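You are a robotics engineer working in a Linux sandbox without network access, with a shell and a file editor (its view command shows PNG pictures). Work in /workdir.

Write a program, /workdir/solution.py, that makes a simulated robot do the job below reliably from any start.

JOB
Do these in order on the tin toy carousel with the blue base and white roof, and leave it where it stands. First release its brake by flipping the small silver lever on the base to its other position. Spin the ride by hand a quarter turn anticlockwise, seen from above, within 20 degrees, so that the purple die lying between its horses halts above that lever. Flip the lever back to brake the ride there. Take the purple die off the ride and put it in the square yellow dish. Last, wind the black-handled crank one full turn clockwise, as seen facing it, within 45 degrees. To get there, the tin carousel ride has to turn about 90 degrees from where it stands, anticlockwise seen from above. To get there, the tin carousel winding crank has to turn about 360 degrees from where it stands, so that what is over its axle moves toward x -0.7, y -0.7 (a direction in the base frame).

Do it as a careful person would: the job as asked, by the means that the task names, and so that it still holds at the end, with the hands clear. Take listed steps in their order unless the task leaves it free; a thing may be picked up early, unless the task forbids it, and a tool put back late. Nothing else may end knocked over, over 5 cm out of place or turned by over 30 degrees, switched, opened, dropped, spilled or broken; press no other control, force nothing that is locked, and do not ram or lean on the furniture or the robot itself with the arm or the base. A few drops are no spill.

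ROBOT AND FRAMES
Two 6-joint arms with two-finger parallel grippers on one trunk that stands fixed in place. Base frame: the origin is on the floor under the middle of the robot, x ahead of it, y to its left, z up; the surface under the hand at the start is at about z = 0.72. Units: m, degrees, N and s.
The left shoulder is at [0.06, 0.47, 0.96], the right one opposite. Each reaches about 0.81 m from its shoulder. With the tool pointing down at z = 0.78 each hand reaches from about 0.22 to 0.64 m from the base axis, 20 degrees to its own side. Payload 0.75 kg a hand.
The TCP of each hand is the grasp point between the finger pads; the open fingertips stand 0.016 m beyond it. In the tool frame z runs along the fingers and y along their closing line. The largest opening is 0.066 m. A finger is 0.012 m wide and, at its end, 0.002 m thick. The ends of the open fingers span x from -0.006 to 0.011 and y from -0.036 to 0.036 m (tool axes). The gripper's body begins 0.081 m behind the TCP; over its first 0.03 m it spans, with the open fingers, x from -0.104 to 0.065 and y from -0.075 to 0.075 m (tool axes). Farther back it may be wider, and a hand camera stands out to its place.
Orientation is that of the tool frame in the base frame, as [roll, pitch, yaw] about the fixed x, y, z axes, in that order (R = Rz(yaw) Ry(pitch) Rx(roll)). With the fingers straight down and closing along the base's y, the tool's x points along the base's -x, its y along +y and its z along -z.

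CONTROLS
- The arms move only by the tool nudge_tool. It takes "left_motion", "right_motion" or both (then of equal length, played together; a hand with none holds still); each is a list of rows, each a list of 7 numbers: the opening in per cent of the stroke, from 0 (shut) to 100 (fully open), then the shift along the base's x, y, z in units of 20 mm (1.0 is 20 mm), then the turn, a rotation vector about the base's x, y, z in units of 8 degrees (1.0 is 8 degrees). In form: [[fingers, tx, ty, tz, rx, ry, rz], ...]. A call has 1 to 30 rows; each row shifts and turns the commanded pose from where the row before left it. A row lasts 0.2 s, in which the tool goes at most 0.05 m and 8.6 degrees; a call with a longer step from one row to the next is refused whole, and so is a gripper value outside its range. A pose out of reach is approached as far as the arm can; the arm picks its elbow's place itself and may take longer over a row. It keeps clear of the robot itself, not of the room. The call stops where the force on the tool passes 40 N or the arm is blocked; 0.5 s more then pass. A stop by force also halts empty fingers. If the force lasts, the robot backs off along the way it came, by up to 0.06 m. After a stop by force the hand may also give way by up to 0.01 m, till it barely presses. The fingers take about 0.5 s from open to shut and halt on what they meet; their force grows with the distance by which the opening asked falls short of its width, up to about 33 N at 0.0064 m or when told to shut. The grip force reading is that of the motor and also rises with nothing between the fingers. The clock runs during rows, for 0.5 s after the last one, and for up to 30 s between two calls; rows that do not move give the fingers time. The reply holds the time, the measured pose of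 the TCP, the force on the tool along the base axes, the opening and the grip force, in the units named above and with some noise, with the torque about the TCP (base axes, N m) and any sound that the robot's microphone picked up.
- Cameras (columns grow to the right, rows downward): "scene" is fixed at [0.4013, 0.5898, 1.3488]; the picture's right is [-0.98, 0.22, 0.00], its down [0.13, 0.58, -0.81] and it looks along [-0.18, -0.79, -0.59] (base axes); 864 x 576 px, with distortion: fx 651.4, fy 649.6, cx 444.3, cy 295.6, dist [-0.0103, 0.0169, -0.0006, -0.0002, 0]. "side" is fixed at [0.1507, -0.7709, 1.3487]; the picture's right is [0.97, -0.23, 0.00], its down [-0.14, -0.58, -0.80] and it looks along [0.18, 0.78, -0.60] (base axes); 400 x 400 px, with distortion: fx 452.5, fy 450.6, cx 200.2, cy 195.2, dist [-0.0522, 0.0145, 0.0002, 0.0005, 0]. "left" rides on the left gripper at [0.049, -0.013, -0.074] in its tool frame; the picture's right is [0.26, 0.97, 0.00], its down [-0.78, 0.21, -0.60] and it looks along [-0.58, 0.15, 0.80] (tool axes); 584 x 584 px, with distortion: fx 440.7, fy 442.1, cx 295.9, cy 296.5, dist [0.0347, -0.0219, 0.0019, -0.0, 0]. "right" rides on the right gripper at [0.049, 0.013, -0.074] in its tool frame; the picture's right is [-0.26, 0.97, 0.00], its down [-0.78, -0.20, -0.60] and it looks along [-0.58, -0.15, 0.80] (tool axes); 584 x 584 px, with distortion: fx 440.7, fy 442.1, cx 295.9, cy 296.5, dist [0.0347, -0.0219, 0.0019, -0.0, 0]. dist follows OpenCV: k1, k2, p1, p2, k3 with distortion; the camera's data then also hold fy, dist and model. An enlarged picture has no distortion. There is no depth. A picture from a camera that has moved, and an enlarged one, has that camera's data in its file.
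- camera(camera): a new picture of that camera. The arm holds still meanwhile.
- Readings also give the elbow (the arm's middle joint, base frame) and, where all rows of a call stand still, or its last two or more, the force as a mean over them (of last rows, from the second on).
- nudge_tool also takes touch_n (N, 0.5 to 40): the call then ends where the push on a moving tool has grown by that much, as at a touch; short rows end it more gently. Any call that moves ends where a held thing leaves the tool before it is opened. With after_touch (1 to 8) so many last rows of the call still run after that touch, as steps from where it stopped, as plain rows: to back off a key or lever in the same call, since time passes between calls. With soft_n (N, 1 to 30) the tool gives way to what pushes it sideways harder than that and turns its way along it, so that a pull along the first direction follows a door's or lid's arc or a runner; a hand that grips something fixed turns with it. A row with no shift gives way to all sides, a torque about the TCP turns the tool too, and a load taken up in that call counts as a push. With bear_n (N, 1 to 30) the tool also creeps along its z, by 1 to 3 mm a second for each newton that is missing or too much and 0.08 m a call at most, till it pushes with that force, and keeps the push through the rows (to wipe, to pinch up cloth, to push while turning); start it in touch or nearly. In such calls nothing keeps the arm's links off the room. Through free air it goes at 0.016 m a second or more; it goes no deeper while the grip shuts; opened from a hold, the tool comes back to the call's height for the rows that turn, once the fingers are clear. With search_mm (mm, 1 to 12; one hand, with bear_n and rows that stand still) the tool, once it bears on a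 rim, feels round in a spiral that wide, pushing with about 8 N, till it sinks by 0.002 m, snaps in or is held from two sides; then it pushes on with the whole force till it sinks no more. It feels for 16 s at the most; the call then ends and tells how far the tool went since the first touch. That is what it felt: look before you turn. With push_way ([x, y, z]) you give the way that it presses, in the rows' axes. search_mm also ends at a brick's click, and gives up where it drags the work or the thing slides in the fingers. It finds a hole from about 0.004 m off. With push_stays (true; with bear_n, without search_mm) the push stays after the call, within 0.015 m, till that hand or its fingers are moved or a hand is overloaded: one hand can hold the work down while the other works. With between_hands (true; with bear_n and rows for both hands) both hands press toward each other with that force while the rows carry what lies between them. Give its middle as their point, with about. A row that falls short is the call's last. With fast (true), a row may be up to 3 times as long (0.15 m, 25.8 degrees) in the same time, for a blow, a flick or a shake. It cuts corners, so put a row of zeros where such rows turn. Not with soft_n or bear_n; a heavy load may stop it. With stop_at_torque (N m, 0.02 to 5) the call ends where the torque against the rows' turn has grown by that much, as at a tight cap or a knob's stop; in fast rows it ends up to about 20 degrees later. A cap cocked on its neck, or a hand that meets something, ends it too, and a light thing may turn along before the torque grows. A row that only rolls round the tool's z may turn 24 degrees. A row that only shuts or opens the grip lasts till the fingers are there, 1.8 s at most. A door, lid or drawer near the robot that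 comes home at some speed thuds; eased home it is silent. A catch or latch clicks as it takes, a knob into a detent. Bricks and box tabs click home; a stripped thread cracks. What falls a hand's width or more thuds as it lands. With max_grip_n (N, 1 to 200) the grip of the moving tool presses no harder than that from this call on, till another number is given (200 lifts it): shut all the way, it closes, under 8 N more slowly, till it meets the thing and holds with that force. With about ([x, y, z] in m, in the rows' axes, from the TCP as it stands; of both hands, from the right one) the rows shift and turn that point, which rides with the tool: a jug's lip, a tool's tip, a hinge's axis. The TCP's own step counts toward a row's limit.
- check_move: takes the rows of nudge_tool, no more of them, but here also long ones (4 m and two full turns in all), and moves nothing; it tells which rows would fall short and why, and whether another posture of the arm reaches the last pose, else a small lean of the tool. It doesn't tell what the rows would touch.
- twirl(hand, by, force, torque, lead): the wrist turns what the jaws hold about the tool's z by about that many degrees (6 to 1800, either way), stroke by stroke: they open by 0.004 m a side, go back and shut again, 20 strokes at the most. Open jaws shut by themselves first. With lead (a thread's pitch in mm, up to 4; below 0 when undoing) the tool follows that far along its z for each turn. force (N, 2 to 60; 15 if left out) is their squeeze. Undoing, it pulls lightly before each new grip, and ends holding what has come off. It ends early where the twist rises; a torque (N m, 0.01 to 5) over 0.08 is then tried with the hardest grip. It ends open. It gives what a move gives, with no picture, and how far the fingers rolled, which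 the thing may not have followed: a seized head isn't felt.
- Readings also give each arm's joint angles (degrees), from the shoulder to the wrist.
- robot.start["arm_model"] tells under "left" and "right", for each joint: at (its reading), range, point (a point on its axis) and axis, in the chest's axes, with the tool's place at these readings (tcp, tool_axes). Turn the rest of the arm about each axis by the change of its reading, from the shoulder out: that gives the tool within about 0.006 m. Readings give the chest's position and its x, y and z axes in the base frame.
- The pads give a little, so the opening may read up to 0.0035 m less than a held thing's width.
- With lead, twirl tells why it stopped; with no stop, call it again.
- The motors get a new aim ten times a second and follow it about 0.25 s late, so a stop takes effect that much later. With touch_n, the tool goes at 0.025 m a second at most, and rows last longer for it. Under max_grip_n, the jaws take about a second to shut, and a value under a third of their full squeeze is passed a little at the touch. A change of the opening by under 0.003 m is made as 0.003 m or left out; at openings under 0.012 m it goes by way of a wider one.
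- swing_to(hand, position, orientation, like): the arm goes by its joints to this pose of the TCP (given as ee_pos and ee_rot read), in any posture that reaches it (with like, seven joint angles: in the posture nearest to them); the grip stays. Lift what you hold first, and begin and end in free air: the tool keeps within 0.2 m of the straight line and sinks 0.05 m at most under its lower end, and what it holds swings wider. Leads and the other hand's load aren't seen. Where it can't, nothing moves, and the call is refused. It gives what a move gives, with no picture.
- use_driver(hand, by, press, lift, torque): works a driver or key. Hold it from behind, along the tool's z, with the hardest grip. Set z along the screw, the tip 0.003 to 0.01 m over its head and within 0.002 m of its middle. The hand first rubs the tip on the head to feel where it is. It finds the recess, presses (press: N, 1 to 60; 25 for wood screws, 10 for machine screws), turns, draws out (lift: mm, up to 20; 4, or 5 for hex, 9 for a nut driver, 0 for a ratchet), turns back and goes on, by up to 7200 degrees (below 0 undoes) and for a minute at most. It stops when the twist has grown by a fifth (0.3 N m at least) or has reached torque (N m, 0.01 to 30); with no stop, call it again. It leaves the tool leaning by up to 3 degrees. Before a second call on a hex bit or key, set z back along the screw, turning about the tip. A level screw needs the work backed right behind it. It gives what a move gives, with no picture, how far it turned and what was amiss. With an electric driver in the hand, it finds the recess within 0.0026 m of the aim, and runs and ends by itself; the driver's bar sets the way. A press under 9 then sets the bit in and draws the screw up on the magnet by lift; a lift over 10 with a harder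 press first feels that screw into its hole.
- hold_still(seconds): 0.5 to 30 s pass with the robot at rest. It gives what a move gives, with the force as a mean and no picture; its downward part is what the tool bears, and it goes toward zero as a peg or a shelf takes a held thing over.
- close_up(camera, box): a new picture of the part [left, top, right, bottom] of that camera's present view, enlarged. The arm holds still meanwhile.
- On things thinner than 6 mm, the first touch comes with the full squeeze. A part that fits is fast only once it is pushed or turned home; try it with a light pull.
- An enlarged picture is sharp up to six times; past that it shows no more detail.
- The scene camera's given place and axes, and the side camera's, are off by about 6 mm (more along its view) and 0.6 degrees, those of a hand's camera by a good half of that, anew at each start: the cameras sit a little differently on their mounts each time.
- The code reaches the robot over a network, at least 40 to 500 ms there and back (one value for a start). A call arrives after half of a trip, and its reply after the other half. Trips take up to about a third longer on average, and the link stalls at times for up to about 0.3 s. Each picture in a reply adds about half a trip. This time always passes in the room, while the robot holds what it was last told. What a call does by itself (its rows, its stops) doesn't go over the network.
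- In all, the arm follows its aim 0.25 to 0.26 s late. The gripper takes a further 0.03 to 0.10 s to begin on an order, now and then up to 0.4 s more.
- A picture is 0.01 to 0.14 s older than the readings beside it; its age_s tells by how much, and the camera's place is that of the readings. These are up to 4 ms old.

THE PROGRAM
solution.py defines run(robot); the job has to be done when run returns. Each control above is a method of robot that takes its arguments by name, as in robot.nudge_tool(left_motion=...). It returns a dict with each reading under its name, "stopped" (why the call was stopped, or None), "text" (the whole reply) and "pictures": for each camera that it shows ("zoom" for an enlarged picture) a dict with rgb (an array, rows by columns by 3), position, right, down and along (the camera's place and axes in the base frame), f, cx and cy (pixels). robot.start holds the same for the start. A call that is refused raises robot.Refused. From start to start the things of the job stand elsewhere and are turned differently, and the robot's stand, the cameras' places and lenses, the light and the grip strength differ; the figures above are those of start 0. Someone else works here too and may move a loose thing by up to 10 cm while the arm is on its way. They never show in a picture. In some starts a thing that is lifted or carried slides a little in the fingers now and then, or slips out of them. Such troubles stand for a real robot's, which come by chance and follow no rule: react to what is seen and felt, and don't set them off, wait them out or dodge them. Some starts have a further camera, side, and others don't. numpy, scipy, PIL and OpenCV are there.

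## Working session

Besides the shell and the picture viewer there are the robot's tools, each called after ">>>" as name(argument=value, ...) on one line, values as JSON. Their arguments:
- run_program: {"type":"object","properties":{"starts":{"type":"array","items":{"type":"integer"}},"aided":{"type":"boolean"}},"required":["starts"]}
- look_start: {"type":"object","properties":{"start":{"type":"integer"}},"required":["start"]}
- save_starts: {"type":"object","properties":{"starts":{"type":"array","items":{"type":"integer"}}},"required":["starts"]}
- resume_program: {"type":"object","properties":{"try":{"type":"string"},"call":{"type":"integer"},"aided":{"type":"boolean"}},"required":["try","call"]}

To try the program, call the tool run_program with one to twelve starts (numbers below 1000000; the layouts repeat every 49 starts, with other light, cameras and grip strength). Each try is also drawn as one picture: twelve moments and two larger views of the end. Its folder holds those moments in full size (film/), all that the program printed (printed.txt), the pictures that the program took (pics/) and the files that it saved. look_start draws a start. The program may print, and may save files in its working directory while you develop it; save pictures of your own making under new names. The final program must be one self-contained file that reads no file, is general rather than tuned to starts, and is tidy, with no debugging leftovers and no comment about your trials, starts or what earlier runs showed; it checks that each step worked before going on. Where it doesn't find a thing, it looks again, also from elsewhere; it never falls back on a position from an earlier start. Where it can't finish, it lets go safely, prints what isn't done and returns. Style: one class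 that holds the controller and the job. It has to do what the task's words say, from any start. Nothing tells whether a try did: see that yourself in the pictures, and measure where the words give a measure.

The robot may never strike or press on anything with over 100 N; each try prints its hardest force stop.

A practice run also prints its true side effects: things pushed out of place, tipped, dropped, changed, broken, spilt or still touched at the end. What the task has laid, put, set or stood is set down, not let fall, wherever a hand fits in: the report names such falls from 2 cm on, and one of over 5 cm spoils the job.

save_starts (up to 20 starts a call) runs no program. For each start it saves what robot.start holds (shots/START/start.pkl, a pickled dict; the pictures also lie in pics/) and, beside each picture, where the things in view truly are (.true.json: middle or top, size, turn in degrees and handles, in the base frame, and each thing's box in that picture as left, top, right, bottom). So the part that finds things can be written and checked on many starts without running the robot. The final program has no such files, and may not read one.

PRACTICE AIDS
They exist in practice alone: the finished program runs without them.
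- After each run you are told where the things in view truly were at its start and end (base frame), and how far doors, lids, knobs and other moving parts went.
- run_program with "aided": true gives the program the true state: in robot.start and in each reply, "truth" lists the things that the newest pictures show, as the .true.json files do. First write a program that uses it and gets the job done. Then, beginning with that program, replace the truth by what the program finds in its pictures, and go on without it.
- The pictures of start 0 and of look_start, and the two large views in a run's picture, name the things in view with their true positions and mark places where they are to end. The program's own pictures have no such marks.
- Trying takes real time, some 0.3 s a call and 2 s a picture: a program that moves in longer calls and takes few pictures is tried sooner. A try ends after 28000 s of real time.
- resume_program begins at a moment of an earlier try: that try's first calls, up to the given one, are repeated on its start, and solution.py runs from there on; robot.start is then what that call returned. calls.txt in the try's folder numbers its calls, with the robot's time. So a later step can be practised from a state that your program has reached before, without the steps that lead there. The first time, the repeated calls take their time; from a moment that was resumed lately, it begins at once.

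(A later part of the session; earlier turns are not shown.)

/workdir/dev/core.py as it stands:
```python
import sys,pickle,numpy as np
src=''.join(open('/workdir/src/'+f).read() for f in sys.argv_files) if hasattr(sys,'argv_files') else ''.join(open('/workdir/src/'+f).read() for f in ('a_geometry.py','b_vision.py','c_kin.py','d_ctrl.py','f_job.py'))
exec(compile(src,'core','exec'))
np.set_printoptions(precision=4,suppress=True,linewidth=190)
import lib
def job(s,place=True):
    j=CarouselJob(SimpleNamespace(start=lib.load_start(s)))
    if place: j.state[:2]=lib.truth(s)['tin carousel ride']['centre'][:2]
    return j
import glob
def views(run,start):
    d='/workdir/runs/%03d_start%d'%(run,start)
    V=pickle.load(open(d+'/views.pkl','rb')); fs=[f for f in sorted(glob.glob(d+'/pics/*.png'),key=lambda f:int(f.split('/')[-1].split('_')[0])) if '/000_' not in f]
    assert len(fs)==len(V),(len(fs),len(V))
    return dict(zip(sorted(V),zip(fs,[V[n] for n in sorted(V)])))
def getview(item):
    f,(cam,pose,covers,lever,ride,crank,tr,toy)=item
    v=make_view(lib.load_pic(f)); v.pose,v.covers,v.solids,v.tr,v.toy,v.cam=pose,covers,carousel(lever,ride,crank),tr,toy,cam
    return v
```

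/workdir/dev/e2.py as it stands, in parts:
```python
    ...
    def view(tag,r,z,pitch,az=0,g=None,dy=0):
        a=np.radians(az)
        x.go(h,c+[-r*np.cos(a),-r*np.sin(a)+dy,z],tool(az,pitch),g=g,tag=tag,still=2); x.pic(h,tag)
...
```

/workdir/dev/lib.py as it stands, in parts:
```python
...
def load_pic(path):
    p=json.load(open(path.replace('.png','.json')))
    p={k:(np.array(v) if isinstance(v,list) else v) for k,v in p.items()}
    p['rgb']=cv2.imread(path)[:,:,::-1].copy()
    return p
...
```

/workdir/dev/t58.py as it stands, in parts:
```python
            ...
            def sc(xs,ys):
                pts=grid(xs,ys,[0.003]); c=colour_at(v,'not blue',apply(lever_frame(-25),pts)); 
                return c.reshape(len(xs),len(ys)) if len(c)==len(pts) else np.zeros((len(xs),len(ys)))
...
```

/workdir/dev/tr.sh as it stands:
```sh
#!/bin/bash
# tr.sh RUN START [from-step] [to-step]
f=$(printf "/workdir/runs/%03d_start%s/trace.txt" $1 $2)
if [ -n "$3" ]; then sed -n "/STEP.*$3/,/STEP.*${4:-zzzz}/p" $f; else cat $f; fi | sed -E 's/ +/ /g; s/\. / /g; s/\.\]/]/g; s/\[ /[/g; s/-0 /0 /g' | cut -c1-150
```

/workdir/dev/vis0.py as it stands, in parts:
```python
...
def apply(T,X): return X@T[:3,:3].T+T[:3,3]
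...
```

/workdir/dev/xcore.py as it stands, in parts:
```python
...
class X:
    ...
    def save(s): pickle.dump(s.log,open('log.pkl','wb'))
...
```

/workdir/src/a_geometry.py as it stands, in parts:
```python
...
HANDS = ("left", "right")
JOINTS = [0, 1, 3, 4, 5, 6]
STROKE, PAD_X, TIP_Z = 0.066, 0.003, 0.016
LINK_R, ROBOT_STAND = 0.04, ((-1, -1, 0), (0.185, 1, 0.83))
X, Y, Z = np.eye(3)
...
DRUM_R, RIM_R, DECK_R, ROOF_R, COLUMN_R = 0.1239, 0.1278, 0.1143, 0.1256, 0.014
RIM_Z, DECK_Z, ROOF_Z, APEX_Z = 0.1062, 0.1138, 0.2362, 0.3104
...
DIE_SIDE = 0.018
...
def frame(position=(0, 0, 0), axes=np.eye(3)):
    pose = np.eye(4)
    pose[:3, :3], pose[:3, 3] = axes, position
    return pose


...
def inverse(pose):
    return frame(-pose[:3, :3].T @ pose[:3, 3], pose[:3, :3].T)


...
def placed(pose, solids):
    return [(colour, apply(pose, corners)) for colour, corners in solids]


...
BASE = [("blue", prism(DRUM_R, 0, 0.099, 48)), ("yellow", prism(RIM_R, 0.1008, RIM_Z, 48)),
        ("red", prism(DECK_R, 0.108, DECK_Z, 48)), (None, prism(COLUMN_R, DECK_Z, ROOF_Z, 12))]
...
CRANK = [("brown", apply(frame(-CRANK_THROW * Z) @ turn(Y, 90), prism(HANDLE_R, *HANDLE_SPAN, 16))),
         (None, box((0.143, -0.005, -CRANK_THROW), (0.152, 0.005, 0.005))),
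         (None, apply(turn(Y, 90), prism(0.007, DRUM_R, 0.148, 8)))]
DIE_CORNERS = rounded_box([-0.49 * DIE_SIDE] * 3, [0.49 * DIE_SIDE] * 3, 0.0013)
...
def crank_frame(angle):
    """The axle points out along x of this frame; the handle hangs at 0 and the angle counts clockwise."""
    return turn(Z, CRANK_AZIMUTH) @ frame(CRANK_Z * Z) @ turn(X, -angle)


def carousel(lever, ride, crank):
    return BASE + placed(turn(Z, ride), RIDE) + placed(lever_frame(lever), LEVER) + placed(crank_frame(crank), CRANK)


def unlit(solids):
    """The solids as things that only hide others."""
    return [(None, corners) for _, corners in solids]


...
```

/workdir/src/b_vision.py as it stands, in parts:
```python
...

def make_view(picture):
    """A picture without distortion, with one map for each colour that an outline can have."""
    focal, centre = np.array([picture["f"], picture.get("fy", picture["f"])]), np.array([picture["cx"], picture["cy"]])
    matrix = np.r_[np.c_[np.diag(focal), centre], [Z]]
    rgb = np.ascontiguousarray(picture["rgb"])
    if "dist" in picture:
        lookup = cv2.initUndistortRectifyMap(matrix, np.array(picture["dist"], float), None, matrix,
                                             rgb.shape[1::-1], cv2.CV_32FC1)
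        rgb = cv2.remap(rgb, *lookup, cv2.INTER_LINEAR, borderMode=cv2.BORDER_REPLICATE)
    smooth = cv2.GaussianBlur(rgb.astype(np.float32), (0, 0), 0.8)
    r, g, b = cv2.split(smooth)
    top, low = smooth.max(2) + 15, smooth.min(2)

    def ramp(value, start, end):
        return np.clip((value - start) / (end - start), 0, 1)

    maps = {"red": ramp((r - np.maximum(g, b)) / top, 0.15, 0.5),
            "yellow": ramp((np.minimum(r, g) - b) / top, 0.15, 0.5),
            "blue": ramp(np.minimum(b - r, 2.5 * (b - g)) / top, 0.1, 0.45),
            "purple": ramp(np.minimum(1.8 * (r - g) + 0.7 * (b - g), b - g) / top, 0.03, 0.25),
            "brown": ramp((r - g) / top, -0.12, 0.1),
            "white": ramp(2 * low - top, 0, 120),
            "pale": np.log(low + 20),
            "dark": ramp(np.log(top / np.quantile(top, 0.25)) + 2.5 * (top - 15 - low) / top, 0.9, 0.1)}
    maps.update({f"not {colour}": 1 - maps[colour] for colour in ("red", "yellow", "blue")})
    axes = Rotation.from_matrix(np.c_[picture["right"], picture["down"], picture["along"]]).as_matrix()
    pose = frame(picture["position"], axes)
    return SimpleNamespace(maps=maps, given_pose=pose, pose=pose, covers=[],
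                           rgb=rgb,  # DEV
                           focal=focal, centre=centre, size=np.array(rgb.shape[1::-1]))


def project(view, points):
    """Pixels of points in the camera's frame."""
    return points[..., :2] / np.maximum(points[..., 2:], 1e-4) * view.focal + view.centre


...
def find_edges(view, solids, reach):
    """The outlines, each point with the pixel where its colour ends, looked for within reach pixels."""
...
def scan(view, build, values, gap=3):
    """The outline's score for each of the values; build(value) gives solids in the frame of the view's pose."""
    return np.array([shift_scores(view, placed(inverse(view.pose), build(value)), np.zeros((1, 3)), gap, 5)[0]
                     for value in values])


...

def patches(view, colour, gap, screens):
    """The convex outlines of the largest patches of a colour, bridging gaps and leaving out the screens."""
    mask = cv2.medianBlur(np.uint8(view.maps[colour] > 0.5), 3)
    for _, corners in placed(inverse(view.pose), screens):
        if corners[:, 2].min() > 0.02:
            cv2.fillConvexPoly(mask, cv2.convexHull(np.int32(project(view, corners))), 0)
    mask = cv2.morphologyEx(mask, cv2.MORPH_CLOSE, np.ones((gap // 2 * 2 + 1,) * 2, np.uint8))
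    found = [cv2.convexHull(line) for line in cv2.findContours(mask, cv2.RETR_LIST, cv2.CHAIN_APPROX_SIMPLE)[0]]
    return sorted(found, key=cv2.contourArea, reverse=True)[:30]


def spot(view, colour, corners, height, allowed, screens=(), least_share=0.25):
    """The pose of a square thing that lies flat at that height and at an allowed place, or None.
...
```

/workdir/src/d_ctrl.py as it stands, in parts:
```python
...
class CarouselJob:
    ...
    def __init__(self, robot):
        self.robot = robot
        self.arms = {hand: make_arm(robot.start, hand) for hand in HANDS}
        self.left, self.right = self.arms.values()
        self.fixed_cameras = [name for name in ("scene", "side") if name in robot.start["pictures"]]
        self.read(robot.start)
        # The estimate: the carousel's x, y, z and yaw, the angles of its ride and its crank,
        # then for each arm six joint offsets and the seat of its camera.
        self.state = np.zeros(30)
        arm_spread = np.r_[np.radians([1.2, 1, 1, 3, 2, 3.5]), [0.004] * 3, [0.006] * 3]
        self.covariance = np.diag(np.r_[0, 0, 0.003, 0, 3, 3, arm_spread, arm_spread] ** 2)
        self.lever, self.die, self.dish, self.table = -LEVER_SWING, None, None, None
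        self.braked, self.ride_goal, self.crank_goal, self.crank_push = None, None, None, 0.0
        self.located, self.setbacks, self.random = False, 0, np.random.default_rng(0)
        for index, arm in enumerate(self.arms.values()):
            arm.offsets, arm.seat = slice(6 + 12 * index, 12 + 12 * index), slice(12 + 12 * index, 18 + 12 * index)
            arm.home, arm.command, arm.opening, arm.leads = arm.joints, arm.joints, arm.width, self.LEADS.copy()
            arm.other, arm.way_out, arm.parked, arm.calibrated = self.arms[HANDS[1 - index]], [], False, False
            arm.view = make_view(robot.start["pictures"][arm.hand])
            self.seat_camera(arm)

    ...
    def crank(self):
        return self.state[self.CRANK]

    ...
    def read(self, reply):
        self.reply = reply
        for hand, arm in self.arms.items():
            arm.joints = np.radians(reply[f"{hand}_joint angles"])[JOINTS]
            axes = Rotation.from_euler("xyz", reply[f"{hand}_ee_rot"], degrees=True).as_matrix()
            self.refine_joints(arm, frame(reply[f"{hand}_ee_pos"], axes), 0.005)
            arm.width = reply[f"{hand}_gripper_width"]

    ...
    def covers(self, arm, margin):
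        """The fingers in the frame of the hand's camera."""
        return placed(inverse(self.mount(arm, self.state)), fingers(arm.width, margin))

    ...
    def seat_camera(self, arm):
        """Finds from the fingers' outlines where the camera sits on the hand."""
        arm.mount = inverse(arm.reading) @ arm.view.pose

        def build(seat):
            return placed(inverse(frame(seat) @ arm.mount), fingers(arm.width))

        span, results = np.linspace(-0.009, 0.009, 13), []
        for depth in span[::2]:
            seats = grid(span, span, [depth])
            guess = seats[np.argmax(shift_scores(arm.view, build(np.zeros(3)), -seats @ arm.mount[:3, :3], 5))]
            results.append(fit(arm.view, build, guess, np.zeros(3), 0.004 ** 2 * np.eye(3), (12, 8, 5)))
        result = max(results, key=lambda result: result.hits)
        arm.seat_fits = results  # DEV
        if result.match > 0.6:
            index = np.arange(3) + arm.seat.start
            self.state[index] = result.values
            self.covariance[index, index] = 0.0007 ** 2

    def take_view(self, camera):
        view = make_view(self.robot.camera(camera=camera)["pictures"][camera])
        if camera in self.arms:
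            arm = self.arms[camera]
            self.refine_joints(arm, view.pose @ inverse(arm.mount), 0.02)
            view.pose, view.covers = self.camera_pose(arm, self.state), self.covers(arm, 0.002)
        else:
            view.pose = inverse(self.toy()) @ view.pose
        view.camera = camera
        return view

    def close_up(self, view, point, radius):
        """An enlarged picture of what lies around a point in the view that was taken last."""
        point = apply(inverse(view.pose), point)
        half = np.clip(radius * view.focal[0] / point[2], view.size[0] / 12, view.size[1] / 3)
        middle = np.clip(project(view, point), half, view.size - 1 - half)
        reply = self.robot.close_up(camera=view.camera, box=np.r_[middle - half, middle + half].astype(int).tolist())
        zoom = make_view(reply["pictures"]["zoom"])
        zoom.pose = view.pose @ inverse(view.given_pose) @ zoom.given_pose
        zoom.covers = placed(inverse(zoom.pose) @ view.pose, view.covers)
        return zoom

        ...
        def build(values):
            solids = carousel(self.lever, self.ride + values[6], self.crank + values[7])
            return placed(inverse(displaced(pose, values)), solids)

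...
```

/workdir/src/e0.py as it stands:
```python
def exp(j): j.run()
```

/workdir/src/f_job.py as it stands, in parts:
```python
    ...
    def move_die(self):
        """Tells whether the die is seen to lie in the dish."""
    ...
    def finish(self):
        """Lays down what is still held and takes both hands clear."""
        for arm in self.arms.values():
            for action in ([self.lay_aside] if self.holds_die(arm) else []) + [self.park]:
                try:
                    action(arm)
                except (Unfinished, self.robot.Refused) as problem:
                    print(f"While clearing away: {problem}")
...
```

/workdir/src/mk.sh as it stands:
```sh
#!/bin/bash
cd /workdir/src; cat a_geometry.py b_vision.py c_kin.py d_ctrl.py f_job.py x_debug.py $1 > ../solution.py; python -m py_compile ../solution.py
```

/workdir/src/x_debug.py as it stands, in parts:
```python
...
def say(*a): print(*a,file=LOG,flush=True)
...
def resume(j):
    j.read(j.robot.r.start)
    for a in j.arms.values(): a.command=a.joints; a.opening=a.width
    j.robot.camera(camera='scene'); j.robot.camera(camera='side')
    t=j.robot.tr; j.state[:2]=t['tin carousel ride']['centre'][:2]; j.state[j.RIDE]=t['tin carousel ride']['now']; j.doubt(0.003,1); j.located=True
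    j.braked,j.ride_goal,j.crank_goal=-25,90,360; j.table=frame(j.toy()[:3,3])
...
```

View /workdir/dev/o.png

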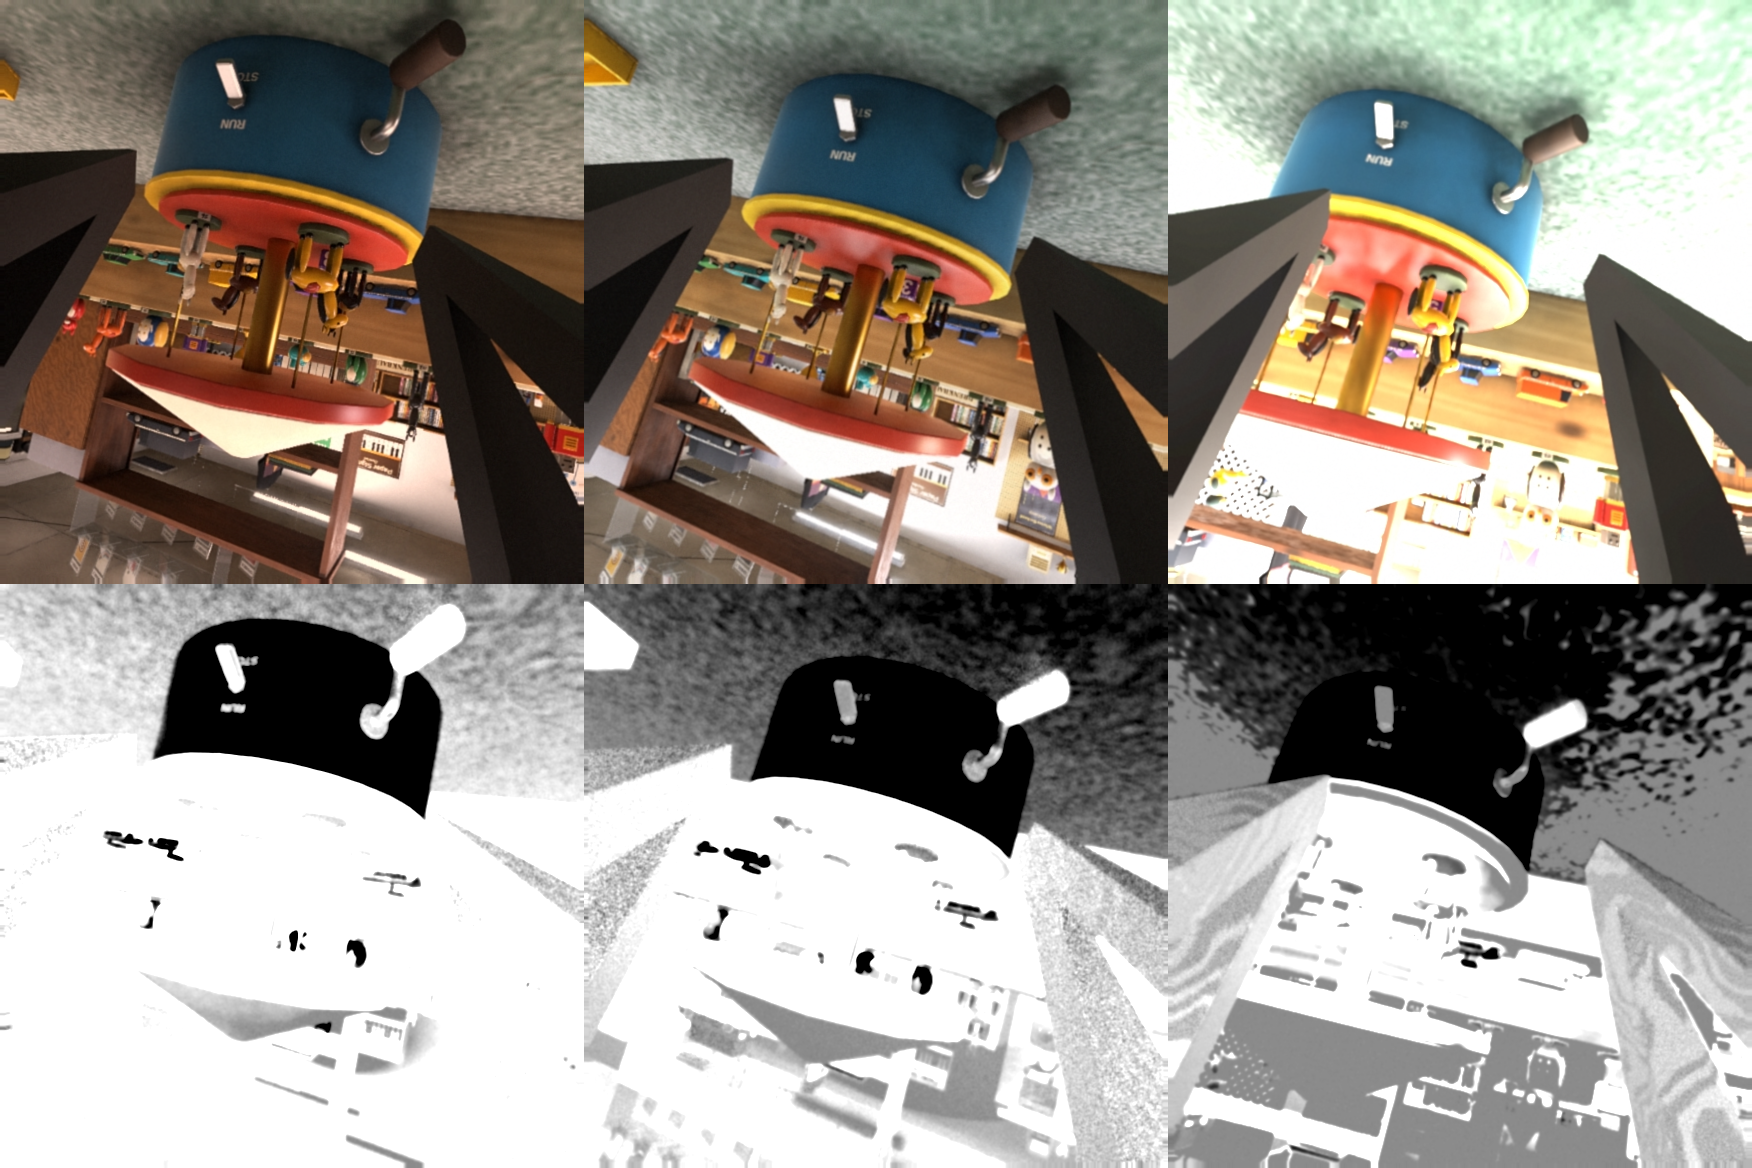

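```bash
cd /workdir/dev; cat > t74.py <<'E'
from core import *
from multiprocessing import Pool
def one(s):
    j=job(s,False); out=[]
    for arm in j.arms.values():
        v=arm.view; m=np.zeros(v.rgb.shape[:2],np.uint8)
        for _,c in j.covers(arm,0): cv2.fillConvexPoly(m,cv2.convexHull(np.int32(project(v,c))),1)
        f=v.rgb[m>0].astype(float); 
        rgb=v.rgb.astype(float); t=rgb[:200][m[:200]==0]; t=t[t[:,1]>t[:,0]*0.97]
        out.append((s,*np.median(f,0),*np.median(t,0),*np.median(np.log((f+1)/(f[:,1:2]+1)),0),*f[v.maps['dark'][m>0]>0.5].mean(0)))
    return out
with Pool(2) as p: A=np.array(sum(p.map(one,list(range(49))+list(range(500,560))),[]))
np.save('wb.npy',A)
for name,F in (('median',np.log(A[:,1:4]/A[:,2:3])),('medlog',A[:,7:10]),('mean',np.log(A[:,10:13]/A[:,11:12]))):
  T=np.log(A[:,4:7]/A[:,5:6])
  for c in (0,2):
    print(name,c,'finger %.3f %.3f table %.3f %.3f corr %.2f resid %.3f slope %.2f'%(F[:,c].mean(),F[:,c].std(),T[:,c].mean(),T[:,c].std(),np.corrcoef(F[:,c],T[:,c])[0,1],(T[:,c]-F[:,c]).std(),np.polyfit(F[:,c],T[:,c],1)[0]))
i=np.argsort(F[:,0]); print(np.c_[A[:,0],F[:,[0,2]],T[:,[0,2]]][np.r_[i[:6],i[-8:]]])
i=np.argsort(F[:,2]); print(np.c_[A[:,0],F[:,[0,2]],T[:,[0,2]]][np.r_[i[:6],i[-6:]]])
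E
OMP_NUM_THREADS=1 python t74.py; ./tr.sh 38 233 | grep -B3 -A3 "Crank 0.17"
```

```text
median 0 finger 0.107 0.058 table -0.255 0.042 corr 0.79 resid 0.036 slope 0.57
median 2 finger -0.131 0.058 table -0.157 0.041 corr 0.79 resid 0.036 slope 0.56
medlog 0 finger 0.098 0.049 table -0.255 0.042 corr 0.89 resid 0.022 slope 0.77
medlog 2 finger -0.091 0.046 table -0.157 0.041 corr 0.90 resid 0.020 slope 0.80
mean 0 finger 0.097 0.049 table -0.255 0.042 corr 0.89 resid 0.022 slope 0.77
mean 2 finger -0.096 0.048 table -0.157 0.041 corr 0.89 resid 0.022 slope 0.76
[[546.      -0.0469  -0.0266  -0.4055  -0.098 ]
 [515.      -0.03     0.0314  -0.3604  -0.0403]
 [515.      -0.0282   0.0511  -0.3524  -0.0302]
 [506.      -0.0256  -0.0062  -0.3474  -0.091 ]
 [531.      -0.0153  -0.0152  -0.3324  -0.1065]
 [ 31.      -0.0128  -0.0381  -0.3365  -0.1097]
 [538.       0.1887  -0.0811  -0.2162  -0.1495]
 [ 21.       0.1915  -0.1876  -0.1854  -0.2231]
 [556.       0.198   -0.1298  -0.1854  -0.1854]
 [545.       0.2011  -0.1912  -0.1919  -0.2311]
 [ 31.       0.2039  -0.1564  -0.1726  -0.202 ]
 [540.       0.2203  -0.2265  -0.1636  -0.2567]
 [ 10.       0.2595  -0.1896  -0.1352  -0.2318]
 [ 39.       0.3148  -0.2238  -0.0916  -0.2389]]
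[[540.       0.2203  -0.2265  -0.1636  -0.2567]
 [ 39.       0.3148  -0.2238  -0.0916  -0.2389]
 [545.       0.1166  -0.2134  -0.2231  -0.2231]
 [526.       0.1251  -0.2045  -0.2442  -0.2231]
 [545.       0.2011  -0.1912  -0.1919  -0.2311]
 [ 10.       0.2595  -0.1896  -0.1352  -0.2318]
 [ 17.       0.0477   0.0148  -0.2634  -0.0765]
 [530.       0.0744   0.0164  -0.2624  -0.094 ]
 [515.      -0.03     0.0314  -0.3604  -0.0403]
 [555.       0.0385   0.0344  -0.3015  -0.0564]
 [  0.       0.0563   0.0433  -0.3015  -0.042 ]
 [515.      -0.0282   0.0511  -0.3524  -0.0302]]
STEP 0 finding the carousel
 plan l 30 0.0s [] merit 85.0 score 83.4 q [81 11 108 -45 65 49]
 look 6 l m 0.94 h 305 jump [7.5 -20.5 3.1] 1.4 ride 0.2 crank 0 yaw -1.3 
 parts Crank 0.17/-0.00 ride 0.68/0.43 [9.4 -2.5 -3 0 ]
SETBACK 6 <run_path>.Unfinished: the crank isn't to be seen
STEP 6 finding the carousel
 plan l 30 0.0s [] merit 89.2 score 88.8 q [83 23 90 -40 80 55]
```

```bash
cd /workdir/src; python - <<'E'
s=open('b_vision.py').read()
def rep(s,old,new):
    assert s.count(old)==1,(s.count(old),old); return s.replace(old,new)
s=rep(s,'''def make_view(picture):
    """A picture without distortion, with one map for each colour that an outline can have."""''','''def make_view(picture, gains=1):
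    """A picture without distortion and colour cast, with one map for each colour that an outline can have."""''')
s=rep(s,'''    smooth = cv2.GaussianBlur(rgb.astype(np.float32), (0, 0), 0.8)
''','''    smooth = cv2.GaussianBlur(np.float32(rgb * gains).clip(0, 255), (0, 0), 0.8)
''')
s=rep(s,'''SimpleNamespace(maps=maps, given_pose=pose''','''SimpleNamespace(colours=smooth, maps=maps, given_pose=pose''')
s=rep(s,'''def patches(view, colour, gap, screens):''','''def silhouette(view, solids):
    """Which pixels are covered by solids in the camera's frame."""
    mask = np.zeros(view.size[::-1], np.uint8)
    for _, corners in solids:
        if corners[:, 2].min() > 0.005:
            cv2.fillConvexPoly(mask, cv2.convexHull(np.int32(project(view, corners))), 1)
    return mask > 0


def patches(view, colour, gap, screens):''')
s=rep(s,'''    mask = cv2.medianBlur(np.uint8(view.maps[colour] > 0.5), 3)
    for _, corners in placed(inverse(view.pose), screens):
        if corners[:, 2].min() > 0.02:
            cv2.fillConvexPoly(mask, cv2.convexHull(np.int32(project(view, corners))), 0)
''','''    mask = cv2.medianBlur(np.uint8(view.maps[colour] > 0.5), 3)
    mask[silhouette(view, placed(inverse(view.pose), screens))] = 0
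''')
open('b_vision.py','w').write(s)

s=open('a_geometry.py').read()
s=rep(s,'''STROKE, PAD_X, TIP_Z = 0.066, 0.003, 0.016
''','''STROKE, PAD_X, TIP_Z, FINGER_TINT = 0.066, 0.003, 0.016, (1.1, 1, 0.91)
''')
open('a_geometry.py','w').write(s)

s=open('d_ctrl.py').read()
s=rep(s,'''        self.read(robot.start)
''','''        self.gains = dict.fromkeys(robot.start["pictures"], 1)
        self.read(robot.start)
''')
s=rep(s,'''        """Finds from the fingers' outlines where the camera sits on the hand."""''','''        """Finds from the fingers' outlines where the camera sits on the hand, and from their colour its cast."""''')
s=rep(s,'''            self.covariance[index, index] = 0.0007 ** 2
''','''            self.covariance[index, index] = 0.0007 ** 2
            mask = silhouette(arm.view, build(result.values)) & (arm.view.maps["dark"] > 0.5)
            cast = (arm.view.colours[mask].sum(0) + FINGER_TINT) / FINGER_TINT
            self.gains[arm.hand] = (cast[1] / cast) ** 0.8
''')
s=rep(s,'''["pictures"][camera])
''','''["pictures"][camera], self.gains[camera])
''')
s=rep(s,'''make_view(reply["pictures"]["zoom"])''','''make_view(reply["pictures"]["zoom"], self.gains[view.camera])''')
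open('d_ctrl.py','w').write(s)
E
./mk.sh e0.py; cd ../dev; cat lib.py | head -40; ls ../runs/*/views.pkl | wc -l; ls ../shots | tr '\n' ' '
```

```text
import pickle, json, glob, numpy as np, cv2
from scipy.spatial.transform import Rotation as Rot
def load_start(s): return pickle.load(open(f'/workdir/shots/{s}/start.pkl','rb'))
def truth(s):
    th={}
    for f in glob.glob(f'/workdir/shots/{s}/pics/*.true.json'):
        for t in json.load(open(f))['things']: th[t['name']]=t
    return th
def load_pic(path):
    p=json.load(open(path.replace('.png','.json')))
    p={k:(np.array(v) if isinstance(v,list) else v) for k,v in p.items()}
    p['rgb']=cv2.imread(path)[:,:,::-1].copy()
    return p
def camR(p): return np.array([p['right'],p['down'],p['along']]).T
def proj(p,X):
    X=np.asarray(X,float)
    d=(X-p['position'])@camR(p)
    x=d[...,0]/d[...,2]; y=d[...,1]/d[...,2]
    if 'dist' in p:
        k1,k2,p1,p2,k3=p['dist']; r2=x*x+y*y; s=1+k1*r2+k2*r2*r2+k3*r2**3
        x,y=x*s+2*p1*x*y+p2*(r2+2*x*x), y*s+p1*(r2+2*y*y)+2*p2*x*y
    return np.stack([p['cx']+p['f']*x,p['cy']+p.get('fy',p['f'])*y],-1)
def ray(p,uv):
    uv=np.asarray(uv,float).reshape(-1,1,2)
    K=np.array([[p['f'],0,p['cx']],[0,p.get('fy',p['f']),p['cy']],[0,0,1]])
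    n=cv2.undistortPoints(uv,K,np.array(p.get('dist',np.zeros(5)),float)).reshape(-1,2)
    d=np.c_[n,np.ones(len(n))]@camR(p).T
    return d/np.linalg.norm(d,axis=1,keepdims=True)
def onz(p,uv,z):
    d=ray(p,uv); return p['position']+d*((z-p['position'][2])/d[:,2])[:,None]
def circ(c,r,z,n=72,a0=0):
    a=a0+np.linspace(0,2*np.pi,n+1)
    return np.c_[c[0]+r*np.cos(a),c[1]+r*np.sin(a),np.full(n+1,z)]
def draw(im,p,X,col,s=1,closed=False):
    u=(proj(p,X)+0.5)*s-0.5
    cv2.polylines(im,[np.round(u*16).astype(np.int32)],closed,col,1,cv2.LINE_AA,4)
def mont(ims,cols,w=None):
    if w: ims=[cv2.resize(i,(w,int(i.shape[0]*w/i.shape[1])),interpolation=cv2.INTER_AREA) for i in ims]
    H=max(i.shape[0] for i in ims); W=max(i.shape[1] for i in ims)
    ims=[np.pad(i,((0,H-i.shape[0]),(0,W-i.shape[1]),(0,0))) for i in ims]
95
0 1 10 11 12 13 14 15 16 17 18 19 2 20 21 22 23 24 25 26 27 28 29 3 30 31 32 33 34 35 36 37 38 39 4 40 41 42 43 44 45 46 47 48 5 500 501 502 503 504 505 506 507 508 509 510 511 512 513 514 515 516 517 518 519 520 521 522 523 524 525 526 527 528 529 530 531 532 533 534 535 536 537 538 539 540 541 542 543 544 545 546 547 548 549 550 551 552 553 554 555 556 557 558 559 6 7 8 9 
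```

```bash
cd /workdir/dev; cat > t75.py <<'E'
from core import *
from multiprocessing import Pool
import re
def one(d):
    run,s=map(int,re.findall(r'(\d+)_start(\d+)',d)[0])
    try: V=views(run,s)
    except Exception as e: return []
    out=[]
    for hand in HANDS:
        ns=[k for k in sorted(V) if V[k][1][0]==hand]
        if not ns: continue
        v0=make_view(lib.load_pic(d.replace('views.pkl','pics/000_%s.png'%hand)))
        m=silhouette(v0,V[ns[0]][1][2])&(v0.maps['dark']>0.6)
        m=cv2.erode(np.uint8(m),np.ones((15,15),np.uint8))>0
        cast=v0.colours[m].sum(0)/FINGER_TINT; g=(cast[1]/cast)**0.8
        res=[]
        for gains in (1,g):
            C={c:[0,0] for c in ('blue','yellow','red','white','brown','not blue','not red')}; crank=[]; die=[]
            for n in ns:
                f,(cam,pose,covers,lever,ride,ck,tr,toy)=V[n]
                v=make_view(lib.load_pic(f),gains); v.pose,v.covers=pose,covers
                if 'zoom' not in f:
                  for e in find_edges(v,placed(inverse(pose),carousel(lever,ride,ck)),4): C[e.colour][0]+=e.found.sum(); C[e.colour][1]+=len(e.found)
                if hand=='left' and n==ns[1]:
                    crank.append(scan(v,lambda a:placed(crank_frame(a),CRANK)+unlit(BASE),ck+np.arange(-12,13,6)).max())
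                if hand=='right' and ride>60 and lever<0:
                    p=spot(v,'purple',DIE_CORNERS,DECK_Z+DIE_SIDE/2,lambda p:np.hypot(*p[:2])<RIM_R)
                    if p is not None: die.append(v.score)
            res.append([c[0]/max(1,c[1]) for c in C.values()]+[crank[0] if crank else np.nan,np.sum(die) if hand=='right' else np.nan])
        out.append((run,s,hand,g,np.array(res)))
    return out
ds=[d for d in sorted(glob.glob('/workdir/runs/*/views.pkl')) if int(d.split('/')[3][:3])>=26]
with Pool(2) as p: A=sum(p.map(one,ds),[])
R=np.array([a[4] for a in A]); print(len(A)); print('mean',np.nanmean(R,0)); print('q05',np.nanquantile(R,0.03,axis=0))
for a in sorted(A,key=lambda a:-np.abs(np.log(a[3])).sum())[:12]: print(a[:3],a[3].round(2)); print(a[4].round(2))
print('die worst'); 
for a in sorted([a for a in A if a[2]=='right'],key=lambda a:a[4][1,-1]-a[4][0,-1])[:4]: print(a[:3],a[3].round(2),a[4][:,-1])
print('crank worst'); 
for a in sorted([a for a in A if a[2]=='left' and a[4][1,-2]>-1],key=lambda a:a[4][1,-2])[:6]: print(a[:3],a[3].round(2),a[4][:,-2])
E
time OMP_NUM_THREADS=1 python t75.py
```

```text
52
mean [[0.8695 0.9038 0.9242 0.8178 0.8842 0.6596 0.9171 0.6888 5.3794]
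 [0.8863 0.9061 0.9259 0.8161 0.8944 0.6585 0.9315 0.7471 5.3388]]
q05 [[0.604  0.8269 0.8615 0.6321 0.6331 0.333  0.7558 0.3786 3.442 ]
 [0.7326 0.8215 0.8571 0.6322 0.7226 0.3495 0.7976 0.6791 3.4624]]
(47, 39, 'left') [0.83 1.   1.11]
[[0.63 0.98 0.88 0.82 0.51 0.41 0.99 0.38  nan]
 [0.89 0.98 0.86 0.72 0.7  0.44 0.99 0.78  nan]]
(42, 39, 'left') [0.83 1.   1.11]
[[0.67 0.97 0.88 0.91 0.44 0.47 1.   0.38  nan]
 [0.91 0.98 0.86 0.7  0.69 0.52 1.   0.78  nan]]
(39, 264, 'right') [1.15 1.   0.87]
[[0.96 0.91 0.91 0.94 0.88 0.86 0.83  nan 6.33]
 [0.91 0.92 0.95 0.96 0.96 0.83 0.96  nan 6.56]]
(38, 233, 'right') [1.06 1.   0.9 ]
[[0.98 0.91 0.96 0.96 0.99 0.92 0.82  nan 4.43]
 [0.96 0.92 0.98 0.97 0.99 0.88 0.97  nan 4.  ]]
(39, 233, 'right') [1.06 1.   0.9 ]
[[0.98 0.91 0.98 0.97 0.99 0.92 0.85  nan 4.45]
 [0.95 0.92 0.98 0.97 0.99 0.87 0.97  nan 4.04]]
(38, 223, 'left') [1.05 1.   0.89]
[[0.98 0.92 0.96 0.9  0.82 0.54 0.99 0.68  nan]
 [0.87 0.93 0.97 0.92 0.81 0.54 0.99 0.68  nan]]
(38, 201, 'left') [0.95 1.   1.11]
[[0.46 0.94 0.94 0.82 0.87 0.31 1.   0.63  nan]
 [0.85 0.95 0.94 0.79 0.89 0.39 0.99 0.73  nan]]
(38, 223, 'right') [1.06 1.   0.91]
[[0.98 0.83 0.89 0.93 0.99 0.87 0.77  nan 7.04]
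 [0.94 0.87 0.9  0.94 0.99 0.81 0.87  nan 6.14]]
(42, 40, 'right') [0.92 1.   1.06]
[[0.85 0.85 0.92 0.91 0.97 0.78 0.9   nan 5.99]
 [0.92 0.85 0.92 0.86 0.99 0.81 0.84  nan 6.75]]
(38, 230, 'right') [1.07 1.   0.93]
[[0.95 0.83 0.89 0.78 0.97 0.8  0.76  nan 6.96]
 [0.89 0.84 0.89 0.85 0.98 0.74 0.8   nan 6.  ]]
(39, 275, 'left') [1.04 1.   0.91]
[[0.97 0.97 0.99 0.62 0.76 0.51 0.99 0.71  nan]
 [0.71 0.97 1.   0.71 0.74 0.5  0.99 0.73  nan]]
(38, 230, 'left') [1.08 1.   0.95]
[[0.99 0.91 1.   1.   0.83 0.78 0.98 0.65  nan]
 [0.98 0.92 1.   1.   0.82 0.77 0.99 0.77  nan]]
die worst
(38, 230, 'right') [1.07 1.   0.93] [6.9597 5.9968]
(38, 223, 'right') [1.06 1.   0.91] [7.0419 6.1443]
(42, 39, 'right') [1.01 1.   0.96] [5.3107 4.6219]
(47, 39, 'right') [1.01 1.   0.96] [5.4012 4.8398]
crank worst
(47, 510, 'left') [1.02 1.   0.99] [0.702  0.6781]
(38, 223, 'left') [1.05 1.   0.89] [0.6787 0.6795]
(39, 250, 'left') [1.02 1.   1.04] [0.7289 0.7207]
(39, 264, 'left') [0.98 1.   0.94] [0.7126 0.726 ]
(39, 275, 'left') [1.04 1.   0.91] [0.7065 0.7295]
(42, 40, 'left') [1.02 1.   1.  ] [0.7258 0.7327]
real	2m6.989s
user	3m20.086s
sys	0m1.953s
```

```bash
cd /workdir/dev; cat > t76.py <<'E'
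from core import *
ims=[]
for run,s,g in ((47,39,(1.01,1,.96)),(38,230,(1.07,1,.93)),(38,223,(1.06,1,.91))):
    V=views(run,s)
    for n in sorted(V):
        f,(cam,pose,covers,lever,ride,ck,tr,toy)=V[n]
        if cam=='right' and ride>60 and lever<0:
            r=[]
            for gains in (1,np.array(g)):
                v=make_view(lib.load_pic(f),gains); v.pose,v.covers=pose,covers
                p=spot(v,'purple',DIE_CORNERS,DECK_Z+DIE_SIDE/2,lambda p:np.hypot(*p[:2])<RIM_R)
                r.append((v,p))
            if any(p is not None for _,p in r):
                print(s,n,[(round(v.score,2),None if p is None else (p[:2,3]*1e3).round(1).tolist()) for v,p in r])
                if abs(r[0][0].score-r[1][0].score)>0.15:
                    p=[p for _,p in r if p is not None][0]; c=apply(inverse(pose),p[:3,3]); u=project(v,c); h=int(0.022*v.focal[0]/c[2])
                    cr=lambda im: cv2.resize(cv2.getRectSubPix(im,(2*h,2*h),tuple(u)),(200,200))
                    ims.append(np.vstack([cr(v.rgb[:,:,::-1].copy())]+[cr(cv2.cvtColor(np.uint8(255*w.maps['purple']),cv2.COLOR_GRAY2BGR)) for w,_ in r]))
                    cv2.putText(ims[-1],'%d %d'%(s,n),(2,16),0,0.6,(0,255,255),2)
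cv2.imwrite('o.png',np.hstack(ims[:8]))
E
python t76.py
```

```text
39 88 [(np.float64(0.55), [-40.7, 19.2]), (np.float64(0.47), [-39.4, 19.9])]
39 89 [(np.float64(0.52), [-41.3, 18.7]), (np.float64(0.44), [-39.9, 19.3])]
39 97 [(np.float64(0.52), [-41.3, 19.0]), (np.float64(0.46), [-39.2, 20.1])]
39 98 [(np.float64(0.61), [-41.2, 18.6]), (np.float64(0.47), [-40.2, 18.6])]
39 99 [(np.float64(0.73), [-41.9, 19.6]), (np.float64(0.65), [-41.8, 19.7])]
39 109 [(np.float64(0.86), [-41.7, 20.3]), (np.float64(0.82), [-41.7, 20.3])]
39 112 [(np.float64(0.86), [-41.3, 20.5]), (np.float64(0.8), [-41.3, 20.5])]
39 115 [(np.float64(0.76), [-41.5, 19.9]), (np.float64(0.72), [-41.4, 19.8])]
230 92 [(np.float64(0.85), [-68.1, -7.2]), (np.float64(0.67), [-68.1, -7.3])]
230 93 [(np.float64(0.84), [-68.2, -7.2]), (np.float64(0.65), [-68.1, -7.3])]
230 99 [(np.float64(0.86), [-68.1, -7.3]), (np.float64(0.68), [-68.3, -7.4])]
230 100 [(np.float64(0.88), [-68.5, -7.5]), (np.float64(0.67), [-68.0, -7.3])]
230 101 [(np.float64(0.75), [-69.1, -7.3]), (np.float64(0.72), [-69.1, -7.2])]
230 110 [(np.float64(0.96), [-68.4, -7.6]), (np.float64(0.91), [-68.3, -7.6])]
230 115 [(np.float64(0.93), [-68.5, -7.8]), (np.float64(0.88), [-68.5, -7.8])]
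230 118 [(np.float64(0.89), [-68.6, -7.5]), (np.float64(0.85), [-68.6, -7.6])]
223 88 [(np.float64(0.88), [-43.1, 11.4]), (np.float64(0.71), [-42.8, 11.7])]
223 89 [(np.float64(0.88), [-43.0, 11.5]), (np.float64(0.7), [-42.9, 11.7])]
223 95 [(np.float64(0.89), [-42.6, 11.7]), (np.float64(0.72), [-43.0, 11.8])]
223 96 [(np.float64(0.88), [-42.8, 11.7]), (np.float64(0.71), [-42.9, 12.0])]
223 97 [(np.float64(0.79), [-43.2, 11.1]), (np.float64(0.73), [-43.1, 11.1])]
223 104 [(np.float64(0.89), [-42.8, 11.2]), (np.float64(0.87), [-42.9, 11.0])]
223 106 [(np.float64(0.94), [-43.0, 11.3]), (np.float64(0.88), [-43.0, 11.3])]
223 108 [(np.float64(0.89), [-42.9, 11.8]), (np.float64(0.8), [-42.8, 11.8])]
```

View /workdir/dev/o.png

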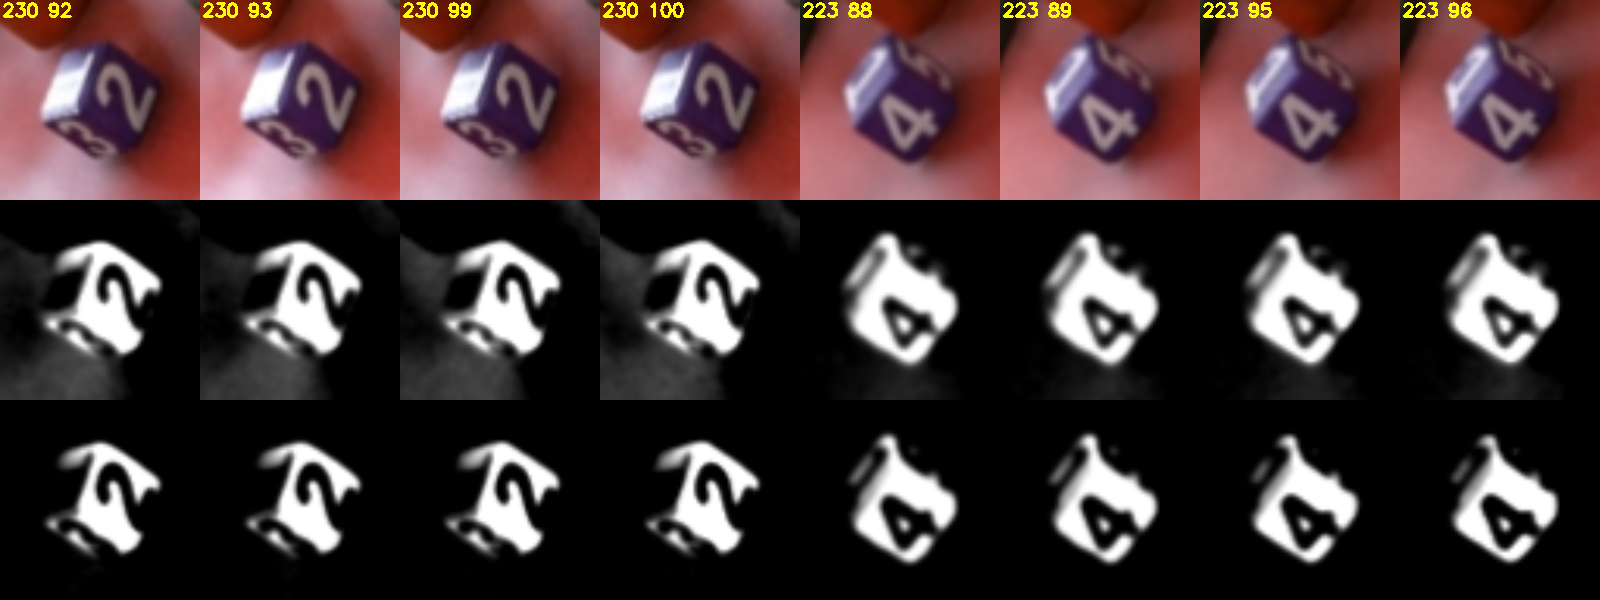

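```bash
cd /workdir/dev; python - <<'E'
s=open('t75.py').read()
s=s.replace("for gains in (1,g):","for gains in (1,g,g*np.array([1,1,1.05]),g*np.array([0.97,1,1.05]),g/np.array(FINGER_TINT)**0.8):")
s=s.replace("if p is not None: die.append(v.score)","""if p is not None:
                        die.append(v.score); P.append(p[:2,3])""").replace("crank=[]; die=[]","crank=[]; die=[]; P=[]")
s=s.replace("np.sum(die) if hand=='right' else np.nan])","np.sum(die) if hand=='right' else np.nan,min(die) if die else np.nan,len(die) if die else np.nan,1e3*np.abs(P-np.median(P,0)).max() if die else np.nan])")
s=s[:s.index("for a in sorted(A,key=lambda a:-np")]+"print('max',np.nanmax(R[:,:,-1],0),np.nanmedian(R[:,:,-1],0)); print('min',np.nanmin(R,0))"
open('t77.py','w').write(s)
E
time OMP_NUM_THREADS=1 python t77.py
```

```text
52
mean [[0.8695 0.9038 0.9242 0.8178 0.8842 0.6596 0.9171 0.6888 5.3794 0.6474 7.1923 2.1766]
 [0.8863 0.9061 0.9259 0.8161 0.8944 0.6585 0.9315 0.7471 5.3388 0.6427 7.3077 1.3703]
 [0.9457 0.9002 0.9249 0.7999 0.8941 0.6806 0.9232 0.747  5.7929 0.7033 7.3077 0.9834]
 [0.9478 0.9013 0.9183 0.7958 0.8988 0.682  0.9117 0.7383 5.8358 0.7088 7.3077 0.984 ]
 [0.9624 0.8993 0.8991 0.7919 0.8987 0.6933 0.8806 0.6689 6.1281 0.7398 7.3077 0.9281]]
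q05 [[0.604  0.8269 0.8615 0.6321 0.6331 0.333  0.7558 0.3786 3.442  0.4082 5.     0.3691]
 [0.7326 0.8215 0.8571 0.6322 0.7226 0.3495 0.7976 0.6791 3.4624 0.4121 5.     0.4154]
 [0.8584 0.8066 0.856  0.6183 0.7218 0.372  0.7729 0.6791 3.8474 0.5091 5.     0.4206]
 [0.8668 0.8105 0.8313 0.609  0.7282 0.377  0.7491 0.6976 3.8797 0.5178 5.     0.4285]
 [0.8909 0.8013 0.788  0.595  0.7319 0.3873 0.7104 0.6077 4.1261 0.5931 5.     0.3658]]
max [16.2255  7.9623  1.9216  1.8209  1.6063] [0.9812 1.0424 0.9737 0.942  0.9282]
min [[0.4551 0.8082 0.7991 0.4586 0.4352 0.3115 0.6944 0.3758 3.345  0.3717 5.     0.2884]
 [0.5488 0.805  0.7991 0.4618 0.6925 0.3369 0.7547 0.6781 3.4194 0.3997 5.     0.2836]
 [0.7753 0.7972 0.7991 0.449  0.6925 0.3515 0.7159 0.6781 3.7937 0.4857 5.     0.2675]
 [0.7822 0.7987 0.7945 0.4459 0.6955 0.362  0.6915 0.6962 3.8494 0.5107 5.     0.2763]
 [0.8798 0.7948 0.7746 0.4268 0.6955 0.3763 0.6714 0.6069 4.1045 0.574  5.     0.3423]]
real	5m9.023s
user	8m21.569s
sys	0m2.895s
```

```bash
cd /workdir/src; sed -i 's/(1.1, 1, 0.91)/(1.05, 1, 0.98)/' a_geometry.py; sed -n 112,118p ../runs/041_start48/calls.txt | cut -c1-120; cat > e23.py <<'E'
RESUME=48
def exp(j):
    resume(j)
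    say(j.move_die()); j.finish()
E
./mk.sh e23.py
```

```text
112 201.8 s swing_to
113 202.2 s camera
114 205.2 s swing_to
115 205.5 s camera
116 208.0 s swing_to
117 210.1 s swing_to
118 212.1 s swing_to
```

```bash
cd /workdir; grep camera runs/041_start48/calls.txt | head -24 | tr '\n' ';'
```

```text
3 4.2 s camera;6 9.7 s camera;7 11.2 s camera;12 19.9 s camera;13 21.1 s camera;17 28.7 s camera;19 31.8 s camera;29 49.7 s camera;31 53.4 s camera;50 90.5 s camera;51 91.7 s camera;68 124.4 s camera;69 125.5 s camera;75 137.2 s camera;77 140.8 s camera;90 165.9 s camera;91 167.2 s camera;92 168.0 s camera;93 168.6 s camera;96 174.5 s camera;99 180.1 s camera;100 181.2 s camera;101 182.1 s camera;102 182.8 s camera;
```

>>> resume_program(try="041_start48", call=91, aided=true)

```text
start 48: the program ran to its end; ended at 278 s after 60 calls; force stops 0; side effects: none; picture: runs/048_start48/film.png
truly, at the start (base frame, m): tin carousel brake lever middle [0.38, -0.049, 0.763], turned to -0.0 degrees (shut 0.0, open 50.0); tin carousel ride middle [0.52, -0.05, 0.95], turned to -0.0 degrees (shut 0.0, open 360.0); game die middle [0.518, -0.003, 0.843], turned 127.0 degrees; finished badge dish middle [0.363, -0.35, 0.732], turned 27.0 degrees; tin carousel winding crank middle [0.404, 0.066, 0.744], turned to 0.0 degrees (shut 0.0, open 360.0); tin carousel middle [0.52, -0.05, 0.773], turned -135.0 degrees
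truly, at the end (base frame, m): tin carousel brake lever middle [0.381, -0.048, 0.763], turned to -0.0 degrees (shut 0.0, open 50.0); tin carousel ride middle [0.521, -0.049, 0.95], turned to 84.9 degrees (shut 0.0, open 360.0); game die middle [0.358, -0.356, 0.733], turned -34.0 degrees; finished badge dish middle [0.363, -0.35, 0.732], turned 27.0 degrees; tin carousel winding crank middle [0.405, 0.067, 0.744], turned to -0.0 degrees (shut 0.0, open 360.0); toy truck middle [0.33, -0.61, 0.733], turned -140.0 degrees
truly, parts that move: tin carousel brake lever turns from 0 (shut) to 50 (open) degrees: -0 at the start, -0 to 50 on the way, -0 at the end; tin carousel ride turns from 0 (shut) to 360 (open) degrees: -0 at the start, -1 to 86.4 on the way, 84.9 at the end; tin carousel winding crank turns from 0 (shut) to 360 (open) degrees: 0 at the start, 0 to 0 on the way, -0 at the end
cpu 17
```

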